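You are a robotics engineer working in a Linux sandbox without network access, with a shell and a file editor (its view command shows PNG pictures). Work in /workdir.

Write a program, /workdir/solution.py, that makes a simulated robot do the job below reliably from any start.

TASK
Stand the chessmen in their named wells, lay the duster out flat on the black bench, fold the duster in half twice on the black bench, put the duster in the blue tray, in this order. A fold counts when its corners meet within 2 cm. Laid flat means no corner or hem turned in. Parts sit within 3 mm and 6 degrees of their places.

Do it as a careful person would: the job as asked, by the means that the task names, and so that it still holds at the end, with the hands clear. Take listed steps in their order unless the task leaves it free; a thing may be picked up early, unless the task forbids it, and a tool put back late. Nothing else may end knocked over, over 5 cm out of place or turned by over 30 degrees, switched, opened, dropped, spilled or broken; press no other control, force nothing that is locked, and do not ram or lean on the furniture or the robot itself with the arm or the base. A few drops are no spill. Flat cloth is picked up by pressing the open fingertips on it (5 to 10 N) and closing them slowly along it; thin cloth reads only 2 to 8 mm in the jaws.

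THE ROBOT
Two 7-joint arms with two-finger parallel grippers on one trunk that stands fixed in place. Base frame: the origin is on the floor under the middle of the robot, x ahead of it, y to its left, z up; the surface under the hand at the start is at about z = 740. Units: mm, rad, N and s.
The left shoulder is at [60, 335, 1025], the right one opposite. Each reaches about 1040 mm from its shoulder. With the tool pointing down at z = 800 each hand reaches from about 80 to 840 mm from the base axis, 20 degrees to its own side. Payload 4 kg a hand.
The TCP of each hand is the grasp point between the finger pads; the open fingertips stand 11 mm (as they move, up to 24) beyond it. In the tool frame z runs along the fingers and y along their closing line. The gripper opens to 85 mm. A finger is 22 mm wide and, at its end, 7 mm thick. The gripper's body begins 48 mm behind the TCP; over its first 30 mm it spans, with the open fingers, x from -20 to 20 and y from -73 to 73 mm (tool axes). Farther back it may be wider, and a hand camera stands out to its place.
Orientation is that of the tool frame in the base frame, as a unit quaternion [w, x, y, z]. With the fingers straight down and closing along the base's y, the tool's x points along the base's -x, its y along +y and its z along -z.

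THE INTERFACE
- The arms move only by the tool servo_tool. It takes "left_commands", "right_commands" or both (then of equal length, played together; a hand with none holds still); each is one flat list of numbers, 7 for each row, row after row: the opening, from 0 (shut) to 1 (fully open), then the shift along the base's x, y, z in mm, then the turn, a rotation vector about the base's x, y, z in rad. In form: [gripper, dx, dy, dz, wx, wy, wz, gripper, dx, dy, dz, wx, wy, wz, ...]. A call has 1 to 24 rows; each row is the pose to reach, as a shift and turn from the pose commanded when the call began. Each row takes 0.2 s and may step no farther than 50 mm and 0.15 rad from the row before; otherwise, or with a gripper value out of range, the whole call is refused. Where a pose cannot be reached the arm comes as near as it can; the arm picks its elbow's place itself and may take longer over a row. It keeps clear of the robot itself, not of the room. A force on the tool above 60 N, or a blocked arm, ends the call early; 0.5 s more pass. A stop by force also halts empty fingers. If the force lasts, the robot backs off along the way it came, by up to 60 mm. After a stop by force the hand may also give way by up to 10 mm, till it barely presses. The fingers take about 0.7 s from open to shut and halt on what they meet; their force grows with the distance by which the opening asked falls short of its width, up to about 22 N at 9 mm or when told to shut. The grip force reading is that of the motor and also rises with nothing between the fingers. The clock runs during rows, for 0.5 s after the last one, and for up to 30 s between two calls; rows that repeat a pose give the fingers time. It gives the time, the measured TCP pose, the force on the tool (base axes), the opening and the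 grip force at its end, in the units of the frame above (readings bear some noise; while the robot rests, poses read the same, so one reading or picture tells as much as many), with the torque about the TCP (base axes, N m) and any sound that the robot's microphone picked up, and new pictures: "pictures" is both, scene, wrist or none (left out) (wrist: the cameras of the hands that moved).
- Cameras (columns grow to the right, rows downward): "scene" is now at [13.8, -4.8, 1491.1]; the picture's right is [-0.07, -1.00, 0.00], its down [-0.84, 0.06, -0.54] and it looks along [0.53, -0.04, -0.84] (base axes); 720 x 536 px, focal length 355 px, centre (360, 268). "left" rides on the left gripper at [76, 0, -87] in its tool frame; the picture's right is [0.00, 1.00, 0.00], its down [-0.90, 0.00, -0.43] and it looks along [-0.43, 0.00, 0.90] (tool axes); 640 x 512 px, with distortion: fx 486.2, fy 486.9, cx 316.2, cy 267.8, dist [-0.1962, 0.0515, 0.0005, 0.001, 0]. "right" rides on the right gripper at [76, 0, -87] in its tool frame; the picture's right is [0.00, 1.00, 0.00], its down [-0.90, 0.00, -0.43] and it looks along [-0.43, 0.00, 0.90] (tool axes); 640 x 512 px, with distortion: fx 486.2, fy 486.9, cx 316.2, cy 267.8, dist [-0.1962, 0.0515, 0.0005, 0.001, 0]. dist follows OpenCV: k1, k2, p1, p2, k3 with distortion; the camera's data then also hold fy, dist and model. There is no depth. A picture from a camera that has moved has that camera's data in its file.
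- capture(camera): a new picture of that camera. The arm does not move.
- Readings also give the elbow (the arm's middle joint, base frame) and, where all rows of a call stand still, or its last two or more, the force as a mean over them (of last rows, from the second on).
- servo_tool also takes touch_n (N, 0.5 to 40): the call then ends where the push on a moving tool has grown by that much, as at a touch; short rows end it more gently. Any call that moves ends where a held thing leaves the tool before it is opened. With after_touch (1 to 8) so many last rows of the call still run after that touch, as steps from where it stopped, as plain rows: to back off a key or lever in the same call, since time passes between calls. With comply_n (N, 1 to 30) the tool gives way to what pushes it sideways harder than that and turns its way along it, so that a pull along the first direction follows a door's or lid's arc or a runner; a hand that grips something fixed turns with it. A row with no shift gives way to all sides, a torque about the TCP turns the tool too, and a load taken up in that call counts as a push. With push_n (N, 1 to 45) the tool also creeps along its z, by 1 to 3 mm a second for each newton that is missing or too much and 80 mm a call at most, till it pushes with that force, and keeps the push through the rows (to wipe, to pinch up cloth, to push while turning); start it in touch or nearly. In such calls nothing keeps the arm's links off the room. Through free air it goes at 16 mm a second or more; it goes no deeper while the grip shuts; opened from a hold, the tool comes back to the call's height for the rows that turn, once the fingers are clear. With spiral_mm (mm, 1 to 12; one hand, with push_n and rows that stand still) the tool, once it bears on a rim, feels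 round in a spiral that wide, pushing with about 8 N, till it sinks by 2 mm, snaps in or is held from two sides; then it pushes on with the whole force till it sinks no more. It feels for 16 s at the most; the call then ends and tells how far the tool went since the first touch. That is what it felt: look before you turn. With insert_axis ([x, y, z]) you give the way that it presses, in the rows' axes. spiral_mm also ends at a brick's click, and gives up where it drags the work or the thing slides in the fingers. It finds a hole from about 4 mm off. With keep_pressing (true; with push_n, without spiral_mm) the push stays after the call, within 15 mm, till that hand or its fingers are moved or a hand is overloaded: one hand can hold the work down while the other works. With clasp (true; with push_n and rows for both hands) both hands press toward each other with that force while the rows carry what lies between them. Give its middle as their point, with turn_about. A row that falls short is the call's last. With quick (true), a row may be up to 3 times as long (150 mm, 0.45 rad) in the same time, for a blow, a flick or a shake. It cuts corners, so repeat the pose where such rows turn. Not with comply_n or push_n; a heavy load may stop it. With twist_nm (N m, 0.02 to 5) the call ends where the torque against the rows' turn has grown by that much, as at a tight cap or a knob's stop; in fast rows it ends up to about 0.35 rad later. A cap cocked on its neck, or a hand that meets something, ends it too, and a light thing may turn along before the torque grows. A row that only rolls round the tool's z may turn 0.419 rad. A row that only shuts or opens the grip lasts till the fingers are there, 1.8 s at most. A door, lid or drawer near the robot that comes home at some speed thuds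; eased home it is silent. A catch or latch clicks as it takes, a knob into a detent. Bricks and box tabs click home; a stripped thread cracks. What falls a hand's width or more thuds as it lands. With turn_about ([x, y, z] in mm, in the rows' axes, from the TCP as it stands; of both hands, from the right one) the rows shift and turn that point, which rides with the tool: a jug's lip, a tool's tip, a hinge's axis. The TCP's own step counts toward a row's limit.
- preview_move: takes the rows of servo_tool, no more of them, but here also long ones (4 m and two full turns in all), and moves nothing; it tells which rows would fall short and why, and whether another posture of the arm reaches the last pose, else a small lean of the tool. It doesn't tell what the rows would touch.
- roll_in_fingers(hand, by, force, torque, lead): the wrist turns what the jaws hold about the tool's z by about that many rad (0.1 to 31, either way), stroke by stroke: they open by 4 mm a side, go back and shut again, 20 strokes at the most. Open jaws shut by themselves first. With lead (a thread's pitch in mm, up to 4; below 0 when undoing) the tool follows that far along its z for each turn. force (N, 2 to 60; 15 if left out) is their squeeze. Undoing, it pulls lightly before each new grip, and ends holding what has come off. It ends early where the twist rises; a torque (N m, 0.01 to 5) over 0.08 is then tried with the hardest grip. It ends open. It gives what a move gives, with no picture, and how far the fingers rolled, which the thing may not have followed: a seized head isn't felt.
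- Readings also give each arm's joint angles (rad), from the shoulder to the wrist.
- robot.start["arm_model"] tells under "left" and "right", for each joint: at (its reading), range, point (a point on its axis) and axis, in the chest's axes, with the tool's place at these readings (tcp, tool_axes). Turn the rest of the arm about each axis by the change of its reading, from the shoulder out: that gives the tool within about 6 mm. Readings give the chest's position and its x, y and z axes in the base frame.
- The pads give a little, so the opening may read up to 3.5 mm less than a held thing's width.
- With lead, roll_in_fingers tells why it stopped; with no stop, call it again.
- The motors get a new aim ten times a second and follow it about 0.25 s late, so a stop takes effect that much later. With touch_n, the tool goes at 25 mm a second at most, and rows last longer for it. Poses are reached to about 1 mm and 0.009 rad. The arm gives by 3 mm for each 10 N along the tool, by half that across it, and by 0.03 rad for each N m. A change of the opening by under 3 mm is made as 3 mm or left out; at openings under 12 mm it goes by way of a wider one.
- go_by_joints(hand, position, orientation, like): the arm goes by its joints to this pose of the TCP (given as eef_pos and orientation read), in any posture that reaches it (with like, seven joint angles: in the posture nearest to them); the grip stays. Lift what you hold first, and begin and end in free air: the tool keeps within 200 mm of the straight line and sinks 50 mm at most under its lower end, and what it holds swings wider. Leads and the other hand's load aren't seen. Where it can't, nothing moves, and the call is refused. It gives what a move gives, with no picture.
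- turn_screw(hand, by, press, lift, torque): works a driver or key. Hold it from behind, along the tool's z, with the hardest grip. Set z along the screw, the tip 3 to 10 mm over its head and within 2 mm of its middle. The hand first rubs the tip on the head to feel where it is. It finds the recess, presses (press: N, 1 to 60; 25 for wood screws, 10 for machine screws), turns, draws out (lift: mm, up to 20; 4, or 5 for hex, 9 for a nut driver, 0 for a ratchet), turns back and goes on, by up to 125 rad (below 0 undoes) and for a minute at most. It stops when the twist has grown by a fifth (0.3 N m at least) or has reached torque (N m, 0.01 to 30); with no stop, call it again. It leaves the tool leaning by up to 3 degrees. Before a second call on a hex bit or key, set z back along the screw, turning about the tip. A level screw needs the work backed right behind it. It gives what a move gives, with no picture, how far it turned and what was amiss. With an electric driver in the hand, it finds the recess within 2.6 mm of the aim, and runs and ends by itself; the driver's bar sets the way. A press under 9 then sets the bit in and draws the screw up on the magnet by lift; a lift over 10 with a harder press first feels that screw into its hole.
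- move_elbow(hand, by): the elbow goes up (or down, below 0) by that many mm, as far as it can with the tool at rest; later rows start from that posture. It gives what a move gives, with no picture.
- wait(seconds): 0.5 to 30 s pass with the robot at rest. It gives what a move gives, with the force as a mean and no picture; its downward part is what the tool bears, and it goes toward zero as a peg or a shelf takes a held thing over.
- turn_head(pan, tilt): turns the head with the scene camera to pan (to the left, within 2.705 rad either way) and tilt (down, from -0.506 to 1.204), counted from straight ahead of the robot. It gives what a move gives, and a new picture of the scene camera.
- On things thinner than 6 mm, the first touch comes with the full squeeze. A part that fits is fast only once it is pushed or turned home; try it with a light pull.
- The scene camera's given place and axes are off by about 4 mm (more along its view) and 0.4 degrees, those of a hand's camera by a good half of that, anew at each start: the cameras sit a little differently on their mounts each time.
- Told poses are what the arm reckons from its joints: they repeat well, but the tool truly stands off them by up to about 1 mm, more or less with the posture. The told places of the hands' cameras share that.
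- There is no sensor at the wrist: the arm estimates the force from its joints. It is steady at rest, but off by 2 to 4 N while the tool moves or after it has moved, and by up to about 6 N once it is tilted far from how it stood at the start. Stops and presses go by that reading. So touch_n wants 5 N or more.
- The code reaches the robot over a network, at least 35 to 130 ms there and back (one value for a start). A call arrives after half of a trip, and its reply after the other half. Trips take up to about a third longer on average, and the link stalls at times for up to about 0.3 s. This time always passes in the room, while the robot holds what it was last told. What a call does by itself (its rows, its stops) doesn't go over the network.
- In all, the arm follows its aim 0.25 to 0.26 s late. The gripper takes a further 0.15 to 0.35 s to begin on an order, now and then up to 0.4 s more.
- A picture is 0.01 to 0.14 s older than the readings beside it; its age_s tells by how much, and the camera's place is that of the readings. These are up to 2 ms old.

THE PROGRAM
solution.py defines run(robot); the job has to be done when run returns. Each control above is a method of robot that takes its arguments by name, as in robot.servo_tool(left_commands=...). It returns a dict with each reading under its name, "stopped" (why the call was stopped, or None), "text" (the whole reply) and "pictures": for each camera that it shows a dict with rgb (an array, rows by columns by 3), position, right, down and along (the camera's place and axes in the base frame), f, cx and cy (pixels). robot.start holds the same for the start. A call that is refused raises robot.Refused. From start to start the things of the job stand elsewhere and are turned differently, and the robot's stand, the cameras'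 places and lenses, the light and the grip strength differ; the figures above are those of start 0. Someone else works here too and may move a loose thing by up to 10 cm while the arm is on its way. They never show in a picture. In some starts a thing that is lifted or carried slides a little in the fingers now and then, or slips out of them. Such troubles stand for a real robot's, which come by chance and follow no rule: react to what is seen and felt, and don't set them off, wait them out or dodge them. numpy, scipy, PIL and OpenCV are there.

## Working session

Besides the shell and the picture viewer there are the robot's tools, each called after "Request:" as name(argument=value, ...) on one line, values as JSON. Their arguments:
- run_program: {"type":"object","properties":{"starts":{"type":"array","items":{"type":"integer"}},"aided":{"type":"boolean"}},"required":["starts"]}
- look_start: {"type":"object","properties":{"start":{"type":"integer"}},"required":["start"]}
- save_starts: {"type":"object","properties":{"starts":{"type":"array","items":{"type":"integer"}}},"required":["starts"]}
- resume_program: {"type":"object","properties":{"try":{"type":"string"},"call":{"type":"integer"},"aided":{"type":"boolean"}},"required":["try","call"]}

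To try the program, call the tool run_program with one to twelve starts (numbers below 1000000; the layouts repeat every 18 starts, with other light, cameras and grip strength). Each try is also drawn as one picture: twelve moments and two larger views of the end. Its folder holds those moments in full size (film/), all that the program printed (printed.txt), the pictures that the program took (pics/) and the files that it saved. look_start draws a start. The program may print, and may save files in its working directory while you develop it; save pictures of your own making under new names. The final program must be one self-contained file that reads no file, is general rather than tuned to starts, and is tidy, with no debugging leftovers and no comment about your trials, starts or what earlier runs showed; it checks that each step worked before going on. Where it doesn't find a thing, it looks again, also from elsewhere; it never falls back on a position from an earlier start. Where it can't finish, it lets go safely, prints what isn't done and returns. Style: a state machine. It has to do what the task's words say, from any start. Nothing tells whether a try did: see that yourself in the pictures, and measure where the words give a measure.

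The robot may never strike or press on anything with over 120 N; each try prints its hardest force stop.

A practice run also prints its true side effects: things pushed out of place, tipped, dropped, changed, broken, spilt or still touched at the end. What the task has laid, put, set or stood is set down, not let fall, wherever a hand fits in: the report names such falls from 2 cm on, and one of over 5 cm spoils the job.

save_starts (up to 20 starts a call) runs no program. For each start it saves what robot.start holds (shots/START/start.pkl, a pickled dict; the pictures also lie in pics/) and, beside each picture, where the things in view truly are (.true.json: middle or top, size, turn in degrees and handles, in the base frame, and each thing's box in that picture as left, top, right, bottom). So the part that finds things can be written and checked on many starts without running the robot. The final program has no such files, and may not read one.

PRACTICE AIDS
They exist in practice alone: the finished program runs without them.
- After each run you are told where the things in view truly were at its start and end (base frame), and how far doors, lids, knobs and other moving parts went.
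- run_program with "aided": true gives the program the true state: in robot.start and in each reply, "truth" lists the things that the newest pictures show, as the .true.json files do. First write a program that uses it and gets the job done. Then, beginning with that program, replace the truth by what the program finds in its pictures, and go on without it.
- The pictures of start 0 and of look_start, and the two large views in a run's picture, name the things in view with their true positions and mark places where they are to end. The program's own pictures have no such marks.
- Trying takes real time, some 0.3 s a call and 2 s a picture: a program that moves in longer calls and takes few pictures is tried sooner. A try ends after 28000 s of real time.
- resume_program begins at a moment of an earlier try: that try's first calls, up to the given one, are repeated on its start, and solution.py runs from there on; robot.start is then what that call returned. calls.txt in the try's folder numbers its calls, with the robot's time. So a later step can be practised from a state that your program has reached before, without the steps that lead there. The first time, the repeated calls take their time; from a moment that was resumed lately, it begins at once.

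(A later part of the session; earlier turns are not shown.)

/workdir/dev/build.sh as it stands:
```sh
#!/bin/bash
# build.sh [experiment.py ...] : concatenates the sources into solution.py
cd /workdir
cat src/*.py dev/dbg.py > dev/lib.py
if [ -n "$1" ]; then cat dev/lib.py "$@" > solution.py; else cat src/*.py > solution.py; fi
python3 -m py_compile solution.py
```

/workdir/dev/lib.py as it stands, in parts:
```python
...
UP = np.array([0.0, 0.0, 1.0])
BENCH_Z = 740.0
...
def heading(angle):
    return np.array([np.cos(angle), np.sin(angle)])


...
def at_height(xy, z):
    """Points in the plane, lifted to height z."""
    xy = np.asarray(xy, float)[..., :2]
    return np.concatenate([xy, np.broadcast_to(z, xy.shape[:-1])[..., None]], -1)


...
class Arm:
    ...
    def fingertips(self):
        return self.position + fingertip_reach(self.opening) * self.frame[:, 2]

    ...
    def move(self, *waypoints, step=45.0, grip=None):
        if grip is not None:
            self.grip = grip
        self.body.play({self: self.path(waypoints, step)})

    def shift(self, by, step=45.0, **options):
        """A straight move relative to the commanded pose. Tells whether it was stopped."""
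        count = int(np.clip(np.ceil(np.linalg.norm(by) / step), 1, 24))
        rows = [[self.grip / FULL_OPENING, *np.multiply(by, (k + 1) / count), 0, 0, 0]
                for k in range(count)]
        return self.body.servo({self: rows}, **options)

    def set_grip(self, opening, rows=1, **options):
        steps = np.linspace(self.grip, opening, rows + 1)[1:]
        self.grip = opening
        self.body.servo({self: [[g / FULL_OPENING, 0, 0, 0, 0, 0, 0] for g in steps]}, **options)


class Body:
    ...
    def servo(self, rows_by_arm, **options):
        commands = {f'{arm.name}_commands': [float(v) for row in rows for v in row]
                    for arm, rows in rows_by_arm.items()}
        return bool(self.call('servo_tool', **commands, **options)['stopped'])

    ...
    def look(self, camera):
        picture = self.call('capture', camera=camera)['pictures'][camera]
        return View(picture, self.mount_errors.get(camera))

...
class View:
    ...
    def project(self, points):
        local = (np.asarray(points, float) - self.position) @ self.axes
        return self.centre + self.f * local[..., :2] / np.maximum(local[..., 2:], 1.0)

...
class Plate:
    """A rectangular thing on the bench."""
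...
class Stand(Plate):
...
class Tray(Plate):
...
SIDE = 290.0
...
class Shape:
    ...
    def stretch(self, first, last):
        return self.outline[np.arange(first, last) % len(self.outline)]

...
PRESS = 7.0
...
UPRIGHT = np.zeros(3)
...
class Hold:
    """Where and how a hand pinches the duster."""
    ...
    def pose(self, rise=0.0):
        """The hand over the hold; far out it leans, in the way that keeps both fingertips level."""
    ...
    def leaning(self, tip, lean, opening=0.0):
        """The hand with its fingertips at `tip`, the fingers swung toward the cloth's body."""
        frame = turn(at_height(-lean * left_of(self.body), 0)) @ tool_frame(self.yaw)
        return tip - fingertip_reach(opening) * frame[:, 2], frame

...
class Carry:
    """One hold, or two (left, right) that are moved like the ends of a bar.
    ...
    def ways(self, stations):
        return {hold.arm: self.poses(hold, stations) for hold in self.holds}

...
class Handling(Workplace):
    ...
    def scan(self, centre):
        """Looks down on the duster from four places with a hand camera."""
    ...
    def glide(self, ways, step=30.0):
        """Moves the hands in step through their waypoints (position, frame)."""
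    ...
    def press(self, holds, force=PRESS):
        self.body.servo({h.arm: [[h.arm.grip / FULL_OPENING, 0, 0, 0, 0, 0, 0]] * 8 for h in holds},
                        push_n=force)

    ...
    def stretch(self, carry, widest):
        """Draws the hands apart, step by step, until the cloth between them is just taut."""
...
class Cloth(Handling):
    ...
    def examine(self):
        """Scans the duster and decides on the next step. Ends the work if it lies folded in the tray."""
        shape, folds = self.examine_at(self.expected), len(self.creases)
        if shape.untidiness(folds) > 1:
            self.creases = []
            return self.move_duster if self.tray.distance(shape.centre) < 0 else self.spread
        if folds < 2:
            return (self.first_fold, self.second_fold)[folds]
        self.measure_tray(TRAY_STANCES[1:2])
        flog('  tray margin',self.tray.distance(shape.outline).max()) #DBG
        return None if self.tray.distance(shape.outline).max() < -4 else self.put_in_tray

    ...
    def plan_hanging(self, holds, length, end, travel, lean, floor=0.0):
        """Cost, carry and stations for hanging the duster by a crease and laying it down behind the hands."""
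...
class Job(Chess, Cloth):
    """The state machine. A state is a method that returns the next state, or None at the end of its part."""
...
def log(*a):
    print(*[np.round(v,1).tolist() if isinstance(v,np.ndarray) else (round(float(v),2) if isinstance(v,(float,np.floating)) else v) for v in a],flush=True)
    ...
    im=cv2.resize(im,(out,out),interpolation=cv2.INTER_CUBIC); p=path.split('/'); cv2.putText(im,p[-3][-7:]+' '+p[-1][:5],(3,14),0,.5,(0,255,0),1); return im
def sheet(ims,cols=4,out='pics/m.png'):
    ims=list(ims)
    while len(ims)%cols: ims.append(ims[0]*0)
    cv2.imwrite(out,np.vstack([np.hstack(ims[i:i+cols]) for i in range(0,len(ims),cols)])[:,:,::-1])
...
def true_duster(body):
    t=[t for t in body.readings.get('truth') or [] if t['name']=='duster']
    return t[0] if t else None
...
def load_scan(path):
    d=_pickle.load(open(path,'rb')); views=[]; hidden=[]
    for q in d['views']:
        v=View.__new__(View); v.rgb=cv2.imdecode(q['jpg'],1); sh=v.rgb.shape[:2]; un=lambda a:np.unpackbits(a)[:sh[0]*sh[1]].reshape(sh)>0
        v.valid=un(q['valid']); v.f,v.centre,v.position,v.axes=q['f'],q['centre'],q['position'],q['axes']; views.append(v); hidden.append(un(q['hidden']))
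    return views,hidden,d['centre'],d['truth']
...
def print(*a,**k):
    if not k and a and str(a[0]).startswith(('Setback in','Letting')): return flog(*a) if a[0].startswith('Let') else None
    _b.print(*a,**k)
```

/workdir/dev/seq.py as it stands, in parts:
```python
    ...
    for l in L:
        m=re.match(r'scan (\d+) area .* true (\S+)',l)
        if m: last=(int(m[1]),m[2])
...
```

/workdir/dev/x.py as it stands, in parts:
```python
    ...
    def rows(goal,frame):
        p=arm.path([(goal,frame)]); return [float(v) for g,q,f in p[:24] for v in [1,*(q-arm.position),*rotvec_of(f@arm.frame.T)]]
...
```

```bash
cd /workdir; cp -r src dev/src_v6; for s in 4 6 9; do t=$(grep -E "STATE (second_fold)" runs/050_start$s/log.txt | head -1 | awk '{print $4}'); echo $s $t $(awk -v t=$t '$2==t{print $1,$3}' runs/050_start$s/trace.txt); grep -E "^(tray \[|lane)" runs/050_start$s/log.txt | head -2; done; sed -n 385,389p runs/050_start9/calls.txt | cut -c1-150
cat > dev/x9.py <<'E'
def setup(robot):
    job=Job(robot); b=job.body; L,R=b.arms
    b.look('scene'); T={t['name']:t for t in b.readings['truth']}
    return job,b,L,R,T
PICS=[]
def pic(job,cam,txt=''):
    b=job.body; v=b.look(cam)
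    if cam=='scene':
        c=v.project([480,-60,790]).astype(int); im=cv2.resize(cv2.copyMakeBorder(v.rgb,200,200,200,200,0)[c[1]+200-80:c[1]+200+80,c[0]+200-130:c[0]+200+110],(450,300),interpolation=cv2.INTER_CUBIC)
    else:
        a=getattr(job,cam); im=cv2.resize(v.rgb[75:525,28:703],(450,300),interpolation=cv2.INTER_AREA); txt+=f' {cam[0]} o{a.opening:.1f}'
    cv2.putText(im,txt,(3,14),0,.5,(255,0,0),1); PICS.append(im)
def corners(b):
    t=true_duster(b); return np.array(t['own_corners']) if t else np.zeros((4,3))
def gaps(b):
    C=corners(b); d=np.linalg.norm(C[:,None]-C,axis=2)[np.triu_indices(4,1)]
    return np.sort(d).round().astype(int).tolist()
def down(job,holds,force=PRESS):
    for h in holds: h.arm.grip=h.opening
    job.glide({h.arm:[h.pose(35)] for h in holds}); job.glide({h.arm:[h.pose(6)] for h in holds},10)
    if force: job.press(holds,force)
def close(job,holds,force=PRESS,last=15,way=None):
    b=job.body; rows={}; n=int(max(h.opening for h in holds)/9)
    for h in holds:
        w=np.zeros(2) if way is None else way(h)
        rows[h.arm]=[[o/85,*w*(1-o/h.opening),0,0,0,0] for o in [*np.linspace(h.opening,last,n)[1:],0]]; h.arm.grip=0
    b.servo(rows,**(dict(push_n=force) if force else {}))
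E
cat > dev/e.py <<'E'
def run(robot):
    job,b,L,R,T=setup(robot); C=corners(b); HEM=C[:,1].mean(); X=C[:,0].mean(); Y=np.array([0,1.])
    for dx,force,inset in ((-80,7,14),(80,25,14),(0,14,5)):
        pic(job,'scene'); C=corners(b); HEM=C[:,1].mean()
        h=Hold(R,(X+dx,HEM+inset),Y,50); R.grip=50; R.move(h.pose(80)); down(job,[h],force); close(job,[h],force); pic(job,'right',f'{force} shut')
        b.servo({R:[[0,0,0,r,0,0,0] for r in (6,14,22,30,40,50)]}); pic(job,'right','up'); log(dx,force,R.opening,corners(b).astype(int).tolist())
        R.shift(-46*UP,step=10); job.press([h],5); b.servo({R:[[o/85,0,0,0,0,0,0] for o in (14,26,38,50)]},push_n=5); R.grip=50; R.shift(70*UP,step=20); pic(job,'right','after'); log(gaps(b))
    sheet(PICS,4,'shots.png')
E
dev/build.sh dev/x9.py dev/e.py
```

```text
4 953.2 580 servo_t 581 capture
tray [1.2, 0.7, 0.4] [-0.7, 0.6, -0.0] [438.7, -328.9, 0.0] front 222.0
lane [468.0, -47.0, 0.0] 0.0 -246.0 212.75 0.51
6 900.9 537 servo_t 538 capture
tray [0.9, -0.7, 1.7] [0.6, 0.9, 0.1] [439.6, -430.8, -0.0] front 222.0
lane [468.0, -138.0, 0.0] 0.0 -246.0 269.48 0.36
9 602.8 386 servo_t 387 capture
tray [0.1, 2.0, -4.2] [-1.4, 0.2, 0.0] [489.4, -330.7, 0.0] front 260.0
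lane [478.0, -5.0, 0.0] 0.0 -218.0 294.66 0.07
385 601.5 s capture
386 602.8 s servo_tool
387 602.9 s capture
388 609.1 s servo_tool
389 612.2 s servo_tool
```

Request:
resume_program(try="050_start9", call=387, aided=true)

```text
start 9: the program ran to its end; ended at 671 s after 43 calls; force stops 0; side effects: none; picture: runs/051_start9/film.png
truly, at the start (base frame, mm): cream show stand middle [606.0, 384.0, 752.0], turned 102.0 degrees; red bishop middle [561.0, 210.0, 771.0], turned 140.0 degrees; red queen middle [504.0, 190.0, 779.0], turned -166.0 degrees; red king middle [443.0, 491.0, 786.0], turned -154.0 degrees; red bishop middle [480.0, 419.0, 771.0], turned -158.0 degrees; red rook middle [338.0, 318.0, 766.0], turned 92.0 degrees; red knight middle [382.0, 205.0, 769.0], turned 85.0 degrees; red knight middle [294.0, 192.0, 769.0], turned 20.0 degrees; red rook middle [323.0, 542.0, 766.0], turned 6.0 degrees; duster middle [589.0, 49.0, 760.0], its own corners [[657.0, 11.0, 741.0], [589.0, -54.0, 741.0], [529.0, 66.0, 741.0], [620.0, 142.0, 741.0]], 22% lying open; black bench top [660.0, 30.0, 740.0], turned -90.0 degrees; tray top [490.0, -330.0, 744.0], turned -90.0 degrees; blue tray middle [490.0, -330.0, 751.0], turned -90.0 degrees; leaflet middle [886.0, 236.0, 873.0], turned -82.0 degrees
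truly, at the end (base frame, mm): cream show stand middle [606.0, 384.0, 752.0], turned 102.0 degrees; red bishop middle [555.0, 450.0, 787.0], turned 138.0 degrees; red queen middle [576.0, 352.0, 795.0], turned -169.0 degrees; red king middle [565.0, 400.0, 802.0], turned -74.0 degrees; red bishop middle [587.0, 303.0, 787.0], turned -160.0 degrees; red rook middle [642.0, 314.0, 782.0], turned 102.0 degrees; red knight middle [630.0, 365.0, 785.0], turned 103.0 degrees; red knight middle [620.0, 413.0, 785.0], turned 103.0 degrees; red rook middle [610.0, 462.0, 782.0], turned 9.0 degrees; duster middle [484.0, -38.0, 745.0], its own corners [[374.0, -121.0, 742.0], [350.0, -103.0, 741.0], [627.0, -106.0, 741.0], [582.0, -126.0, 741.0]], 48% lying open; black bench top [660.0, 30.0, 740.0], turned -90.0 degrees; tray top [490.0, -330.0, 744.0], turned -90.0 degrees; blue tray middle [490.0, -330.0, 751.0], turned -90.0 degrees
-80 7 1.9 [[381, -86, 741], [326, -79, 741], [614, -85, 741], [583, -104, 741]]
[24, 36, 245, 267, 275, 296]
80 25 1.9 [[362, -103, 744], [343, -92, 742], [628, -77, 741], [563, -102, 757]]
[23, 48, 228, 248, 272, 291]
0 14 1.9 [[390, -126, 741], [363, -108, 741], [618, -113, 741], [569, -133, 741]]
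[30, 49, 208, 233, 253, 277]
```

View /workdir/runs/051_start9/shots.png

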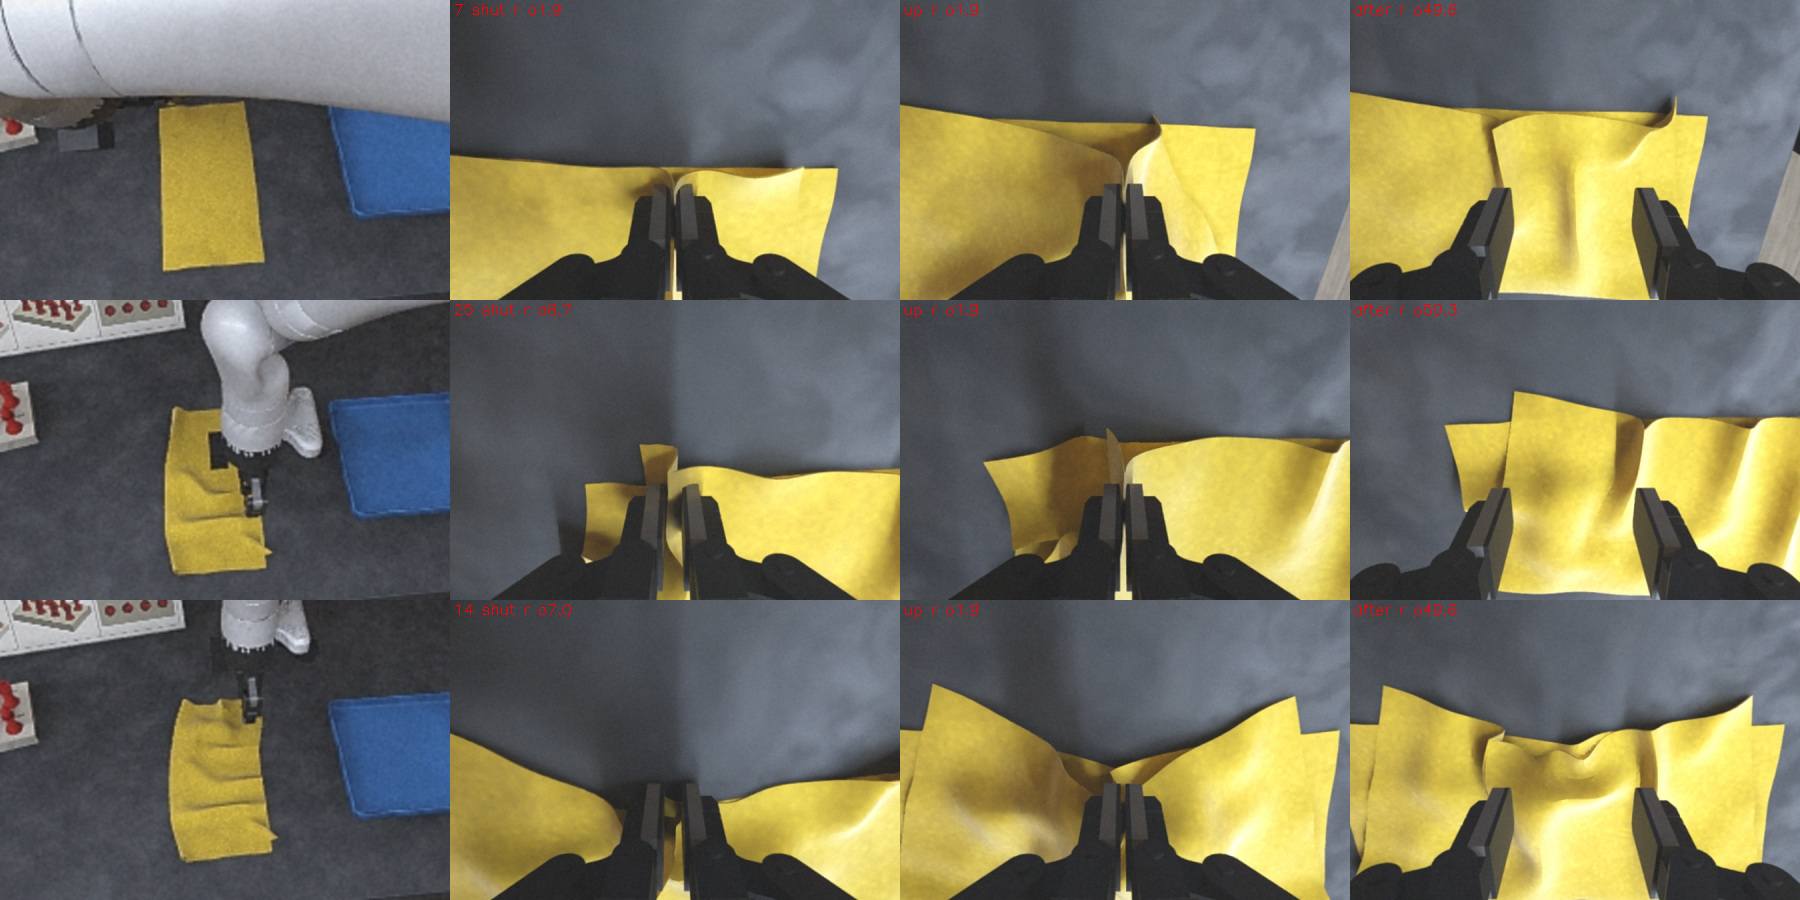

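```bash
cat /workdir/runs/051_start9/trace.txt | cut -d'|' -f1,3 | cut -c1-110 | head -16
```

```text
1 602.9 capture camera=scene |r 375.7 69.2 1067.8 F -0.5 1.0 0.3 o 85.1 q 1.2 0.4 -0.1 1.4 0.7 1.4 -1.5 
2 602.9 capture camera=scene |r 375.7 69.2 1067.8 F -0.5 1.0 0.3 o 85.1 q 1.2 0.4 -0.1 1.4 0.7 1.4 -1.5 
3 606.8 servo_t |r 396.9 -64.3 840.5 F 0.4 1.6 -0.3 o 50.3 q 0.7 0.5 0.1 1.9 -0.1 0.7 -2.2 
4 607.9 servo_t |r 396.8 -64.6 795.0 F -0.7 2.0 0.7 o 50.3 q 0.7 0.6 0.1 1.9 -0.1 0.6 -2.2 
5 609.0 servo_t |r 396.7 -62.9 766.4 F 1.0 1.4 1.2 o 50.3 q 0.7 0.7 0.1 1.9 -0.1 0.5 -2.2 
6 611.2 servo_t push_n=7 |r 397.0 -62.6 762.3 F -1.0 0.4 8.4 o 50.7 q 0.7 0.7 0.1 1.9 -0.1 0.5 -2.2 
7 614.7 servo_t push_n=7 |r 397.8 -62.5 765.6 F -0.5 0.7 5.4 o 1.9 q 0.7 0.7 0.1 1.9 -0.1 0.5 -2.2 
8 614.7 capture camera=right |r 397.8 -62.5 765.6 F -0.5 0.7 5.4 o 1.9 q 0.7 0.7 0.1 1.9 -0.1 0.5 -2.2 
9 616.6 servo_t |r 396.8 -63.0 812.3 F 1.0 0.9 0.3 o 1.9 q 0.7 0.6 0.1 1.9 -0.1 0.7 -2.2 
10 616.6 capture camera=right |r 396.8 -63.0 812.3 F 1.0 0.9 0.3 o 1.9 q 0.7 0.6 0.1 1.9 -0.1 0.7 -2.2 
11 618.2 servo_t |r 397.1 -62.8 766.6 F -0.4 0.6 -0.2 o 1.9 q 0.7 0.7 0.1 1.9 -0.1 0.5 -2.1 
12 620.3 servo_t push_n=5 |r 397.2 -62.9 765.8 F -1.1 -0.7 4.4 o 1.9 q 0.7 0.7 0.1 1.9 -0.1 0.5 -2.1 
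13 622.7 servo_t push_n=5 |r 397.3 -63.5 762.8 F -1.1 0.5 4.2 o 49.6 q 0.7 0.7 0.1 1.9 -0.1 0.5 -2.1 
14 624.0 servo_t |r 397.3 -63.9 831.7 F -0.1 1.5 0.3 o 49.6 q 0.8 0.6 0.1 1.9 -0.1 0.7 -2.2 
15 624.0 capture camera=right |r 397.3 -63.9 831.7 F -0.1 1.5 0.3 o 49.6 q 0.8 0.6 0.1 1.9 -0.1 0.7 -2.2 
16 624.0 capture camera=scene |r 397.3 -63.9 831.7 F -0.1 1.5 0.3 o 49.6 q 0.8 0.6 0.1 1.9 -0.1 0.7 -2.2 
```

```bash
cd /workdir
cat >> dev/x9.py <<'E'
def setup9(robot):
    job,b,L,R,T=setup(robot)
    b.mount_errors={'right':np.array([.1,2,-4.2,*np.radians([-.14,.02,0])])}
    job.tray=Tray(489.4,-330.7,0); job.stand=Stand(606,384,np.radians(102)); job.front=260; job.lane=Plate(478,-5,0); job.lane.front=-218; job.lane.back=294
    return job,b,L,R
def finish(job,centre=None):
    s=job.scan(job.lane.centre if centre is None else centre); print('gaps',gaps(job.body)); im=cv2.imread(f'scan{_N[0]-1:02d}.png')[...,::-1]
    PICS.extend(cv2.copyMakeBorder(p[70:370],0,0,5,5,0) for p in (im[:440],im[440:])); sheet(PICS,4,'shots.png'); return s
def rel(job,arm,tag):
    log(tag,job.left.opening,job.right.opening,(corners(job.body)-arm.fingertips).round().astype(int).tolist())
def lay(job,holds,length,goal,travel,lean=.3,opening=24):
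    for h in holds: h.place=h.arm.fingertips[:2]
    job.creases=[1]
    cost,carry,rising,laying,leaving=job.plan_hanging(holds,length,goal+(length-SIDE/4)*travel,travel,lean)
    job.glide(carry.ways(rising[1:]),25); pic(job,'right','hang'); rel(job,job.right,'hang'); job.glide(carry.ways(laying),20); pic(job,'right','laid')
    for a in carry.arms: a.grip=opening
    job.body.servo({a:[[opening/85,0,0,0,0,0,0]]*2 for a in carry.arms}); job.glide(carry.ways(leaving),14); job.glide(carry.ways([(leaving[-1][0],170,1,UPRIGHT)]),40)
E
cat > dev/e.py <<'E'
def run(robot):
    job,b,L,R=setup9(robot); Y=np.array([0,1.]); X=476.; HEM=-78.; CR=66.
    A=Hold(L,(475.1,58),-Y,50); B=Hold(R,(X,HEM+24),Y,60); R.grip=60; L.grip=50
    R.move(B.pose(110)); L.move(A.pose(110)); down(job,[A]); close(job,[A])
    b.servo({L:[[0,0,0,r,0,0,0] for r in (3,6)]})
    job.glide({R:[B.leaning(at_height(B.place,BENCH_Z+12),.3,60)]},20); pic(job,'right','guide'); rel(job,R,'guide')
    for h in (35,50,65,80):
        job.glide({L:[A.leaning(at_height(A.place-h/8*Y,BENCH_Z+h),.3*min(h/50,1))]},6); pic(job,'right',f'h{h}'); rel(job,R,f'h{h}')
    pic(job,'scene')
    job.glide({R:[B.leaning(at_height(B.place,BENCH_Z+22),.3,0)]},6); pic(job,'right','astride')
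    R.set_grip(14,4); R.set_grip(0); pic(job,'right','shut'); rel(job,R,'shut')
    span=np.linalg.norm(L.fingertips-R.fingertips); log('span',span)
    job.glide({L:[A.leaning(at_height(A.place,BENCH_Z+90),0)],R:[B.leaning(at_height(A.place-(span-8)*Y,BENCH_Z+90),0)]},12); pic(job,'right','level'); rel(job,R,'level')
    carry=Carry([A,B]); job.stretch(carry,span+6)
    lay(job,[A,B],122,np.array([478,-5.]),heading(0)); finish(job)
E
dev/build.sh dev/x9.py dev/e.py
```

```text
(no output)
```

Request:
resume_program(try="050_start9", call=387, aided=true)

```text
start 9: the program ran to its end; ended at 664 s after 44 calls; force stops 0; side effects: none; picture: runs/052_start9/film.png
truly, at the start (base frame, mm): cream show stand middle [606.0, 384.0, 752.0], turned 102.0 degrees; red bishop middle [561.0, 210.0, 771.0], turned 140.0 degrees; red queen middle [504.0, 190.0, 779.0], turned -166.0 degrees; red king middle [443.0, 491.0, 786.0], turned -154.0 degrees; red bishop middle [480.0, 419.0, 771.0], turned -158.0 degrees; red rook middle [338.0, 318.0, 766.0], turned 92.0 degrees; red knight middle [382.0, 205.0, 769.0], turned 85.0 degrees; red knight middle [294.0, 192.0, 769.0], turned 20.0 degrees; red rook middle [323.0, 542.0, 766.0], turned 6.0 degrees; duster middle [589.0, 49.0, 760.0], its own corners [[657.0, 11.0, 741.0], [589.0, -54.0, 741.0], [529.0, 66.0, 741.0], [620.0, 142.0, 741.0]], 22% lying open; black bench top [660.0, 30.0, 740.0], turned -90.0 degrees; tray top [490.0, -330.0, 744.0], turned -90.0 degrees; blue tray middle [490.0, -330.0, 751.0], turned -90.0 degrees; leaflet middle [886.0, 236.0, 873.0], turned -82.0 degrees
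truly, at the end (base frame, mm): cream show stand middle [606.0, 384.0, 752.0], turned 102.0 degrees; red bishop middle [555.0, 450.0, 787.0], turned 138.0 degrees; red queen middle [576.0, 352.0, 795.0], turned -169.0 degrees; red king middle [565.0, 400.0, 802.0], turned -74.0 degrees; red bishop middle [587.0, 303.0, 787.0], turned -160.0 degrees; red rook middle [642.0, 314.0, 782.0], turned 102.0 degrees; red knight middle [630.0, 365.0, 785.0], turned 103.0 degrees; red knight middle [620.0, 413.0, 785.0], turned 103.0 degrees; red rook middle [610.0, 462.0, 782.0], turned 9.0 degrees; duster middle [500.0, -17.0, 748.0], its own corners [[430.0, -90.0, 742.0], [433.0, -87.0, 741.0], [431.0, -79.0, 741.0], [437.0, -52.0, 741.0]], 25% lying open; black bench top [660.0, 30.0, 740.0], turned -90.0 degrees; tray top [490.0, -330.0, 744.0], turned -90.0 degrees
guide 4.1 60.3 [[-144, -8, -10], [-141, -7, -11], [146, -8, -11], [146, -7, -9]]
h35 4.1 60.3 [[-136, -5, -10], [-134, -4, -11], [140, -4, -11], [139, -4, -9]]
h50 4.1 60.3 [[-127, -2, -10], [-124, -1, -11], [132, -1, -11], [131, 0, -9]]
h65 4.1 60.3 [[-116, 1, -10], [-113, 1, -11], [122, 0, -11], [121, 1, -9]]
h80 4.1 60.3 [[-107, 4, -10], [-104, 5, -11], [116, 6, -11], [116, 7, -9]]
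shut 4.1 4.1 [[-91, -2, -20], [-89, 0, -21], [91, -6, -21], [90, -6, -19]]
span 116.86
level 4.1 4.1 [[-21, -24, -89], [-20, -17, -89], [8, -19, -89], [9, -17, -88]]
hang 4.1 4.1 [[-34, -17, -91], [-29, -14, -96], [-17, -16, -101], [-5, -20, -95]]
gaps [4, 8, 11, 28, 35, 39]
```

View /workdir/runs/052_start9/shots.png

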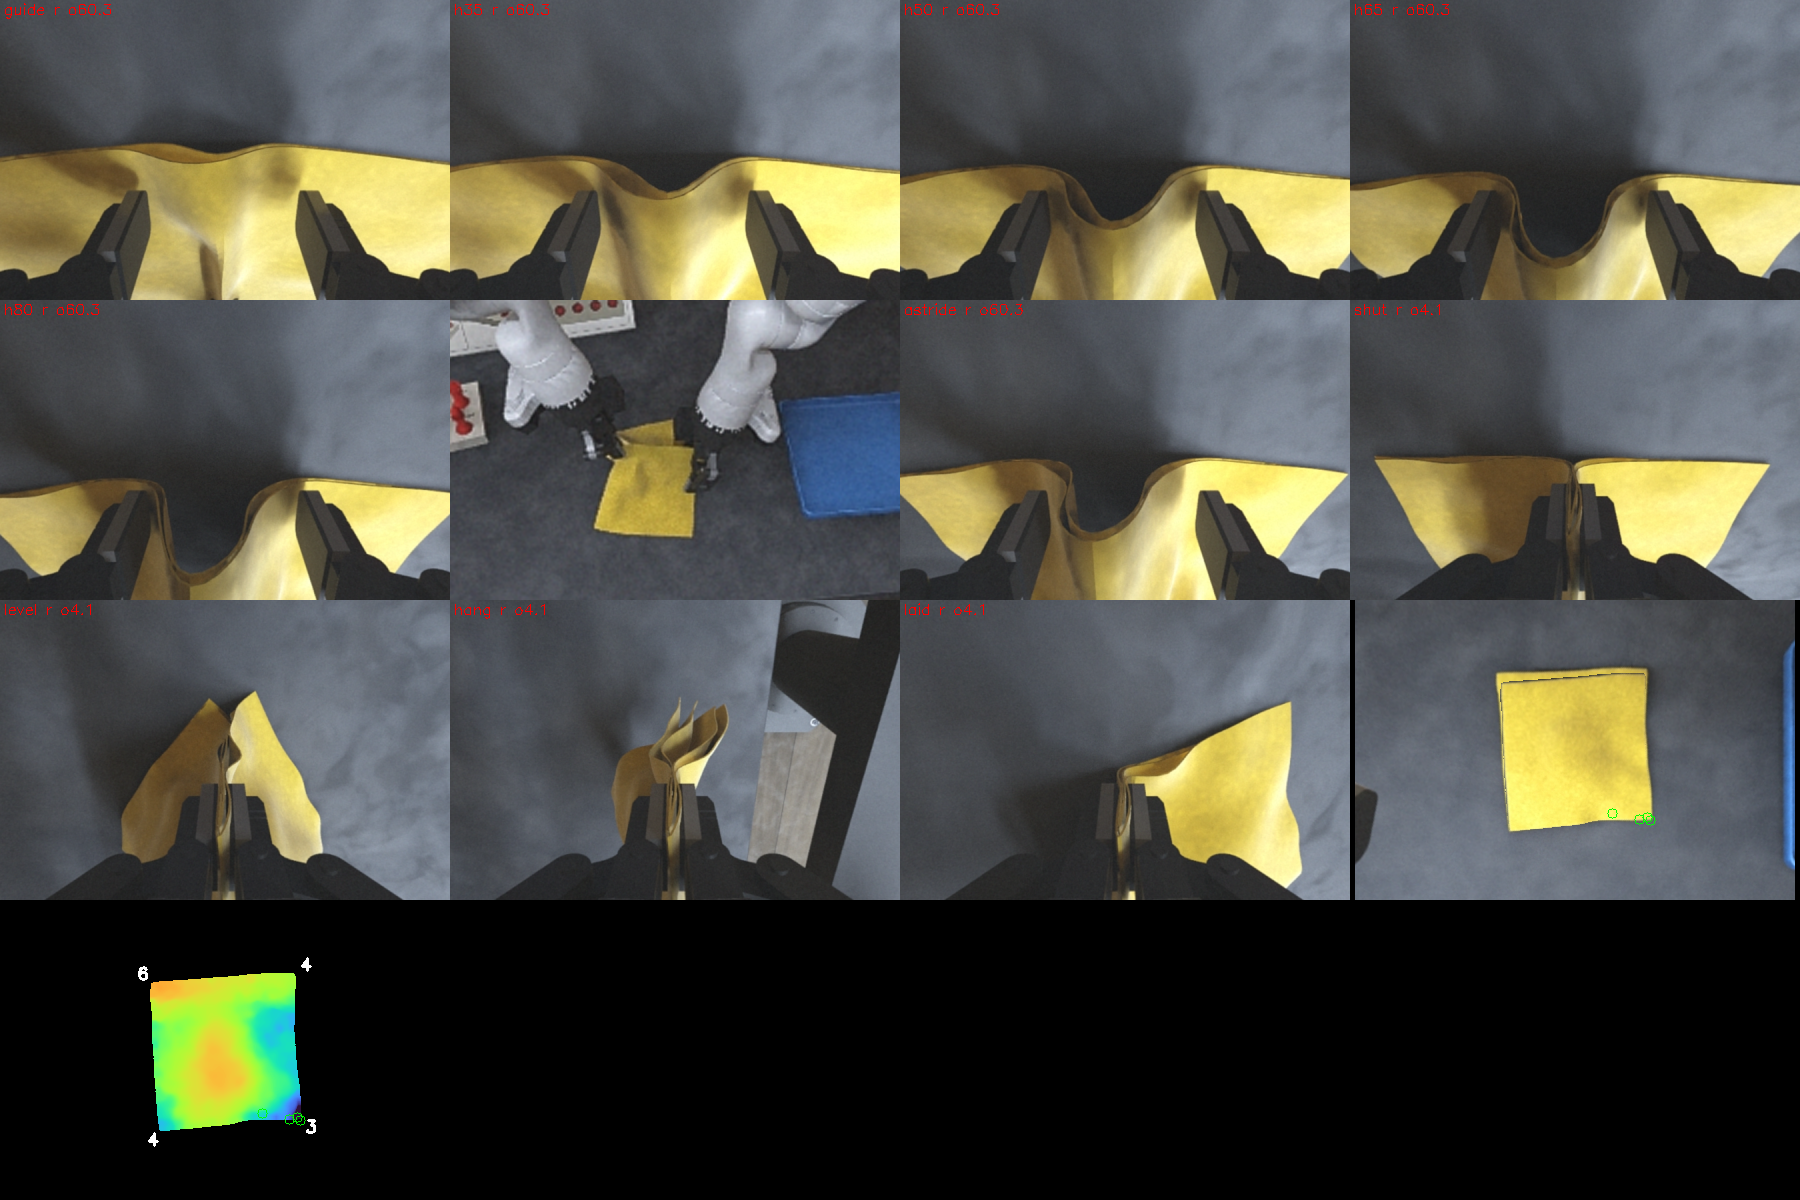

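```bash
cd /workdir; cat > /tmp/a.py <<'E'
exec(open('dev/lib.py').read())
import glob,re,json
ims=[]
for f in sorted(glob.glob('runs/050_start*/log.txt')):
    st=''
    for l in open(f):
        if l.startswith('STATE'): st,prev=l.split()[1],st; first=True
        m=re.match(r'scan (\d+) area',l)
        if m and first and prev=='first_fold' and st=='examine':
            first=False
            views,hidden,c,t=load_scan(f[:-7]+f'scan{int(m[1]):02d}.pkl'); C=np.array(t['own_corners'])
            im=cv2.imread(f[:-7]+f'scan{int(m[1]):02d}.png')[...,::-1]
            D=np.linalg.norm(C[:,None]-C,axis=2); g=np.sort(D,1)[:,1].max()
            im=np.vstack([im[50:390,105:335],im[490:830,105:335]]).copy(); cv2.putText(im,f'{f[14:15]} {m[1]} gap {g:.0f}',(3,14),0,.5,(255,255,255),1); ims.append(im)
            print(f[14:15],m[1],round(g),C.astype(int).tolist())
sheet(ims,8,'pics/m.png')
E
python3 /tmp/a.py
```

```text
4 15 14 [[619, -122, 741], [328, -115, 753], [321, -119, 741], [614, -121, 741]]
4 22 28 [[658, 27, 746], [381, 6, 740], [363, 27, 742], [647, 26, 745]]
4 29 11 [[369, 21, 741], [643, 19, 748], [653, 22, 750], [373, 27, 742]]
4 39 16 [[319, -122, 746], [606, -120, 742], [622, -122, 744], [326, -122, 744]]
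4 54 12 [[325, 29, 741], [616, 16, 752], [618, 19, 741], [323, 24, 741]]
6 14 15 [[342, -124, 741], [352, -127, 741], [637, -192, 741], [627, -201, 747]]
6 31 21 [[633, -202, 741], [623, -197, 748], [352, -121, 761], [346, -125, 741]]
6 41 15 [[343, -126, 741], [628, -199, 745], [629, -199, 760], [347, -128, 746]]
9 7 4 [[327, -78, 742], [331, -77, 741], [625, -79, 741], [625, -78, 743]]
9 18 12 [[640, -48, 741], [350, -77, 749], [341, -77, 741], [636, -52, 741]]
9 22 8 [[328, -79, 744], [624, -81, 741], [626, -79, 748], [332, -75, 744]]
9 24 9 [[329, -79, 741], [334, -79, 741], [630, -78, 741], [624, -81, 747]]
9 34 10 [[626, -79, 741], [619, -81, 748], [329, -79, 741], [336, -77, 741]]
9 48 5 [[330, -80, 741], [623, -76, 743], [628, -78, 742], [332, -81, 741]]
```

View /workdir/pics/m.png

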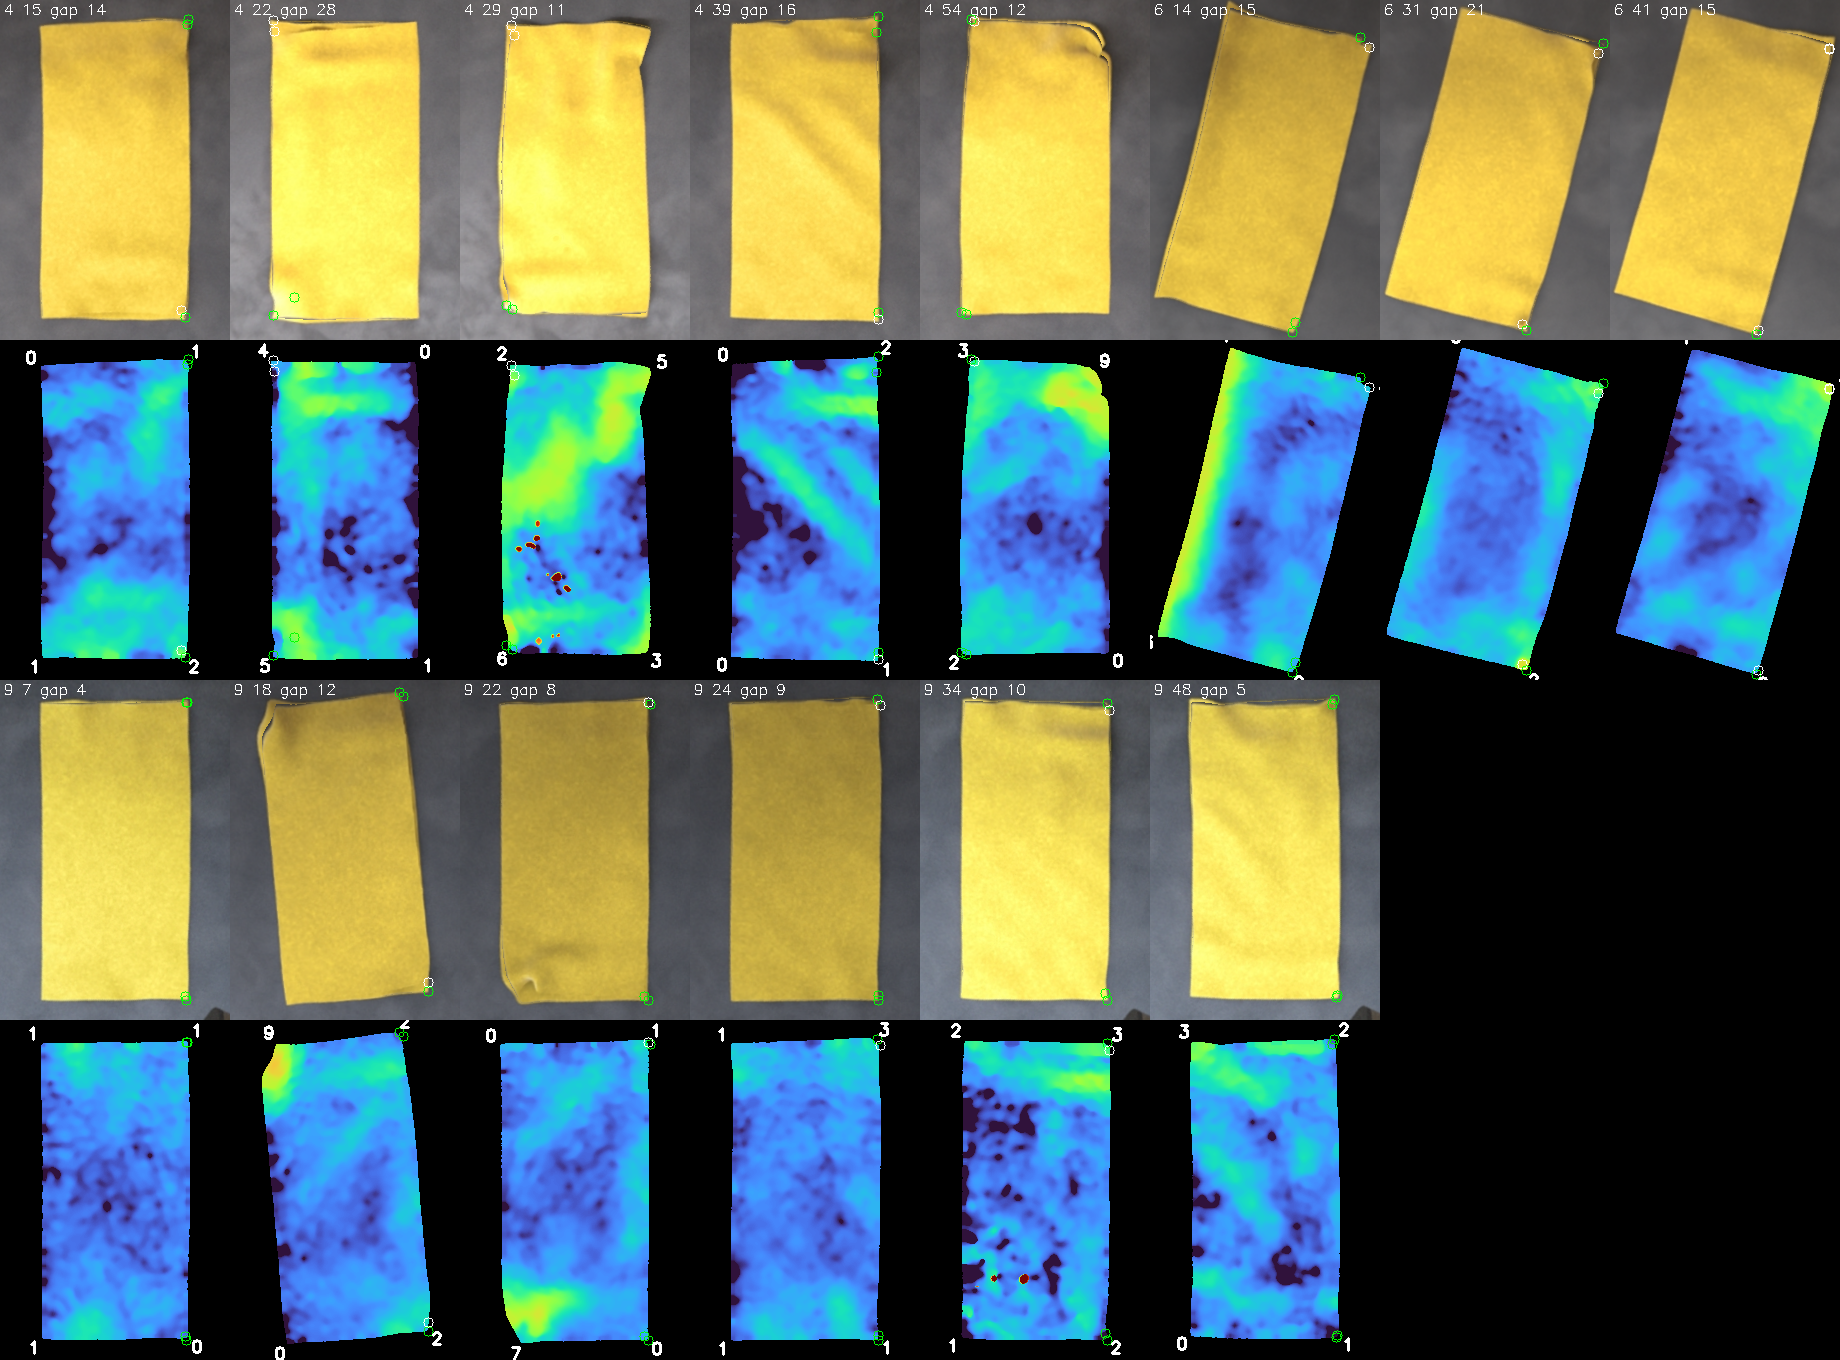

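```bash
cd /workdir; cat > /tmp/a.py <<'E'
exec(open('dev/lib.py').read())
import glob,re,json
ims=[]
for f in sorted(glob.glob('runs/050_start*/log.txt')):
    n=0; note=''
    for l in open(f):
        m=re.match(r'scan (\d+) area (\S+)',l)
        if l.startswith(' spread'): note=l.split()[3]
        if m: k,area=int(m[1]),float(m[2])
        if l.startswith('  untidy 0') and area>.985 and n<(8 if '4' in f[14] else 5):
            n+=1
            im=cv2.imread(f[:-7]+f'scan{k:02d}.png')[...,::-1]
            im=np.vstack([im[55:385,55:385],im[495:825,55:385]]).copy(); cv2.putText(im,f'{f[14:15]} {k} {note}'+l[10:42],(3,14),0,.42,(255,255,255),1); ims.append(im)
sheet(ims,6,'pics/m.png')
E
python3 /tmp/a.py
```

```text
(no output)
```

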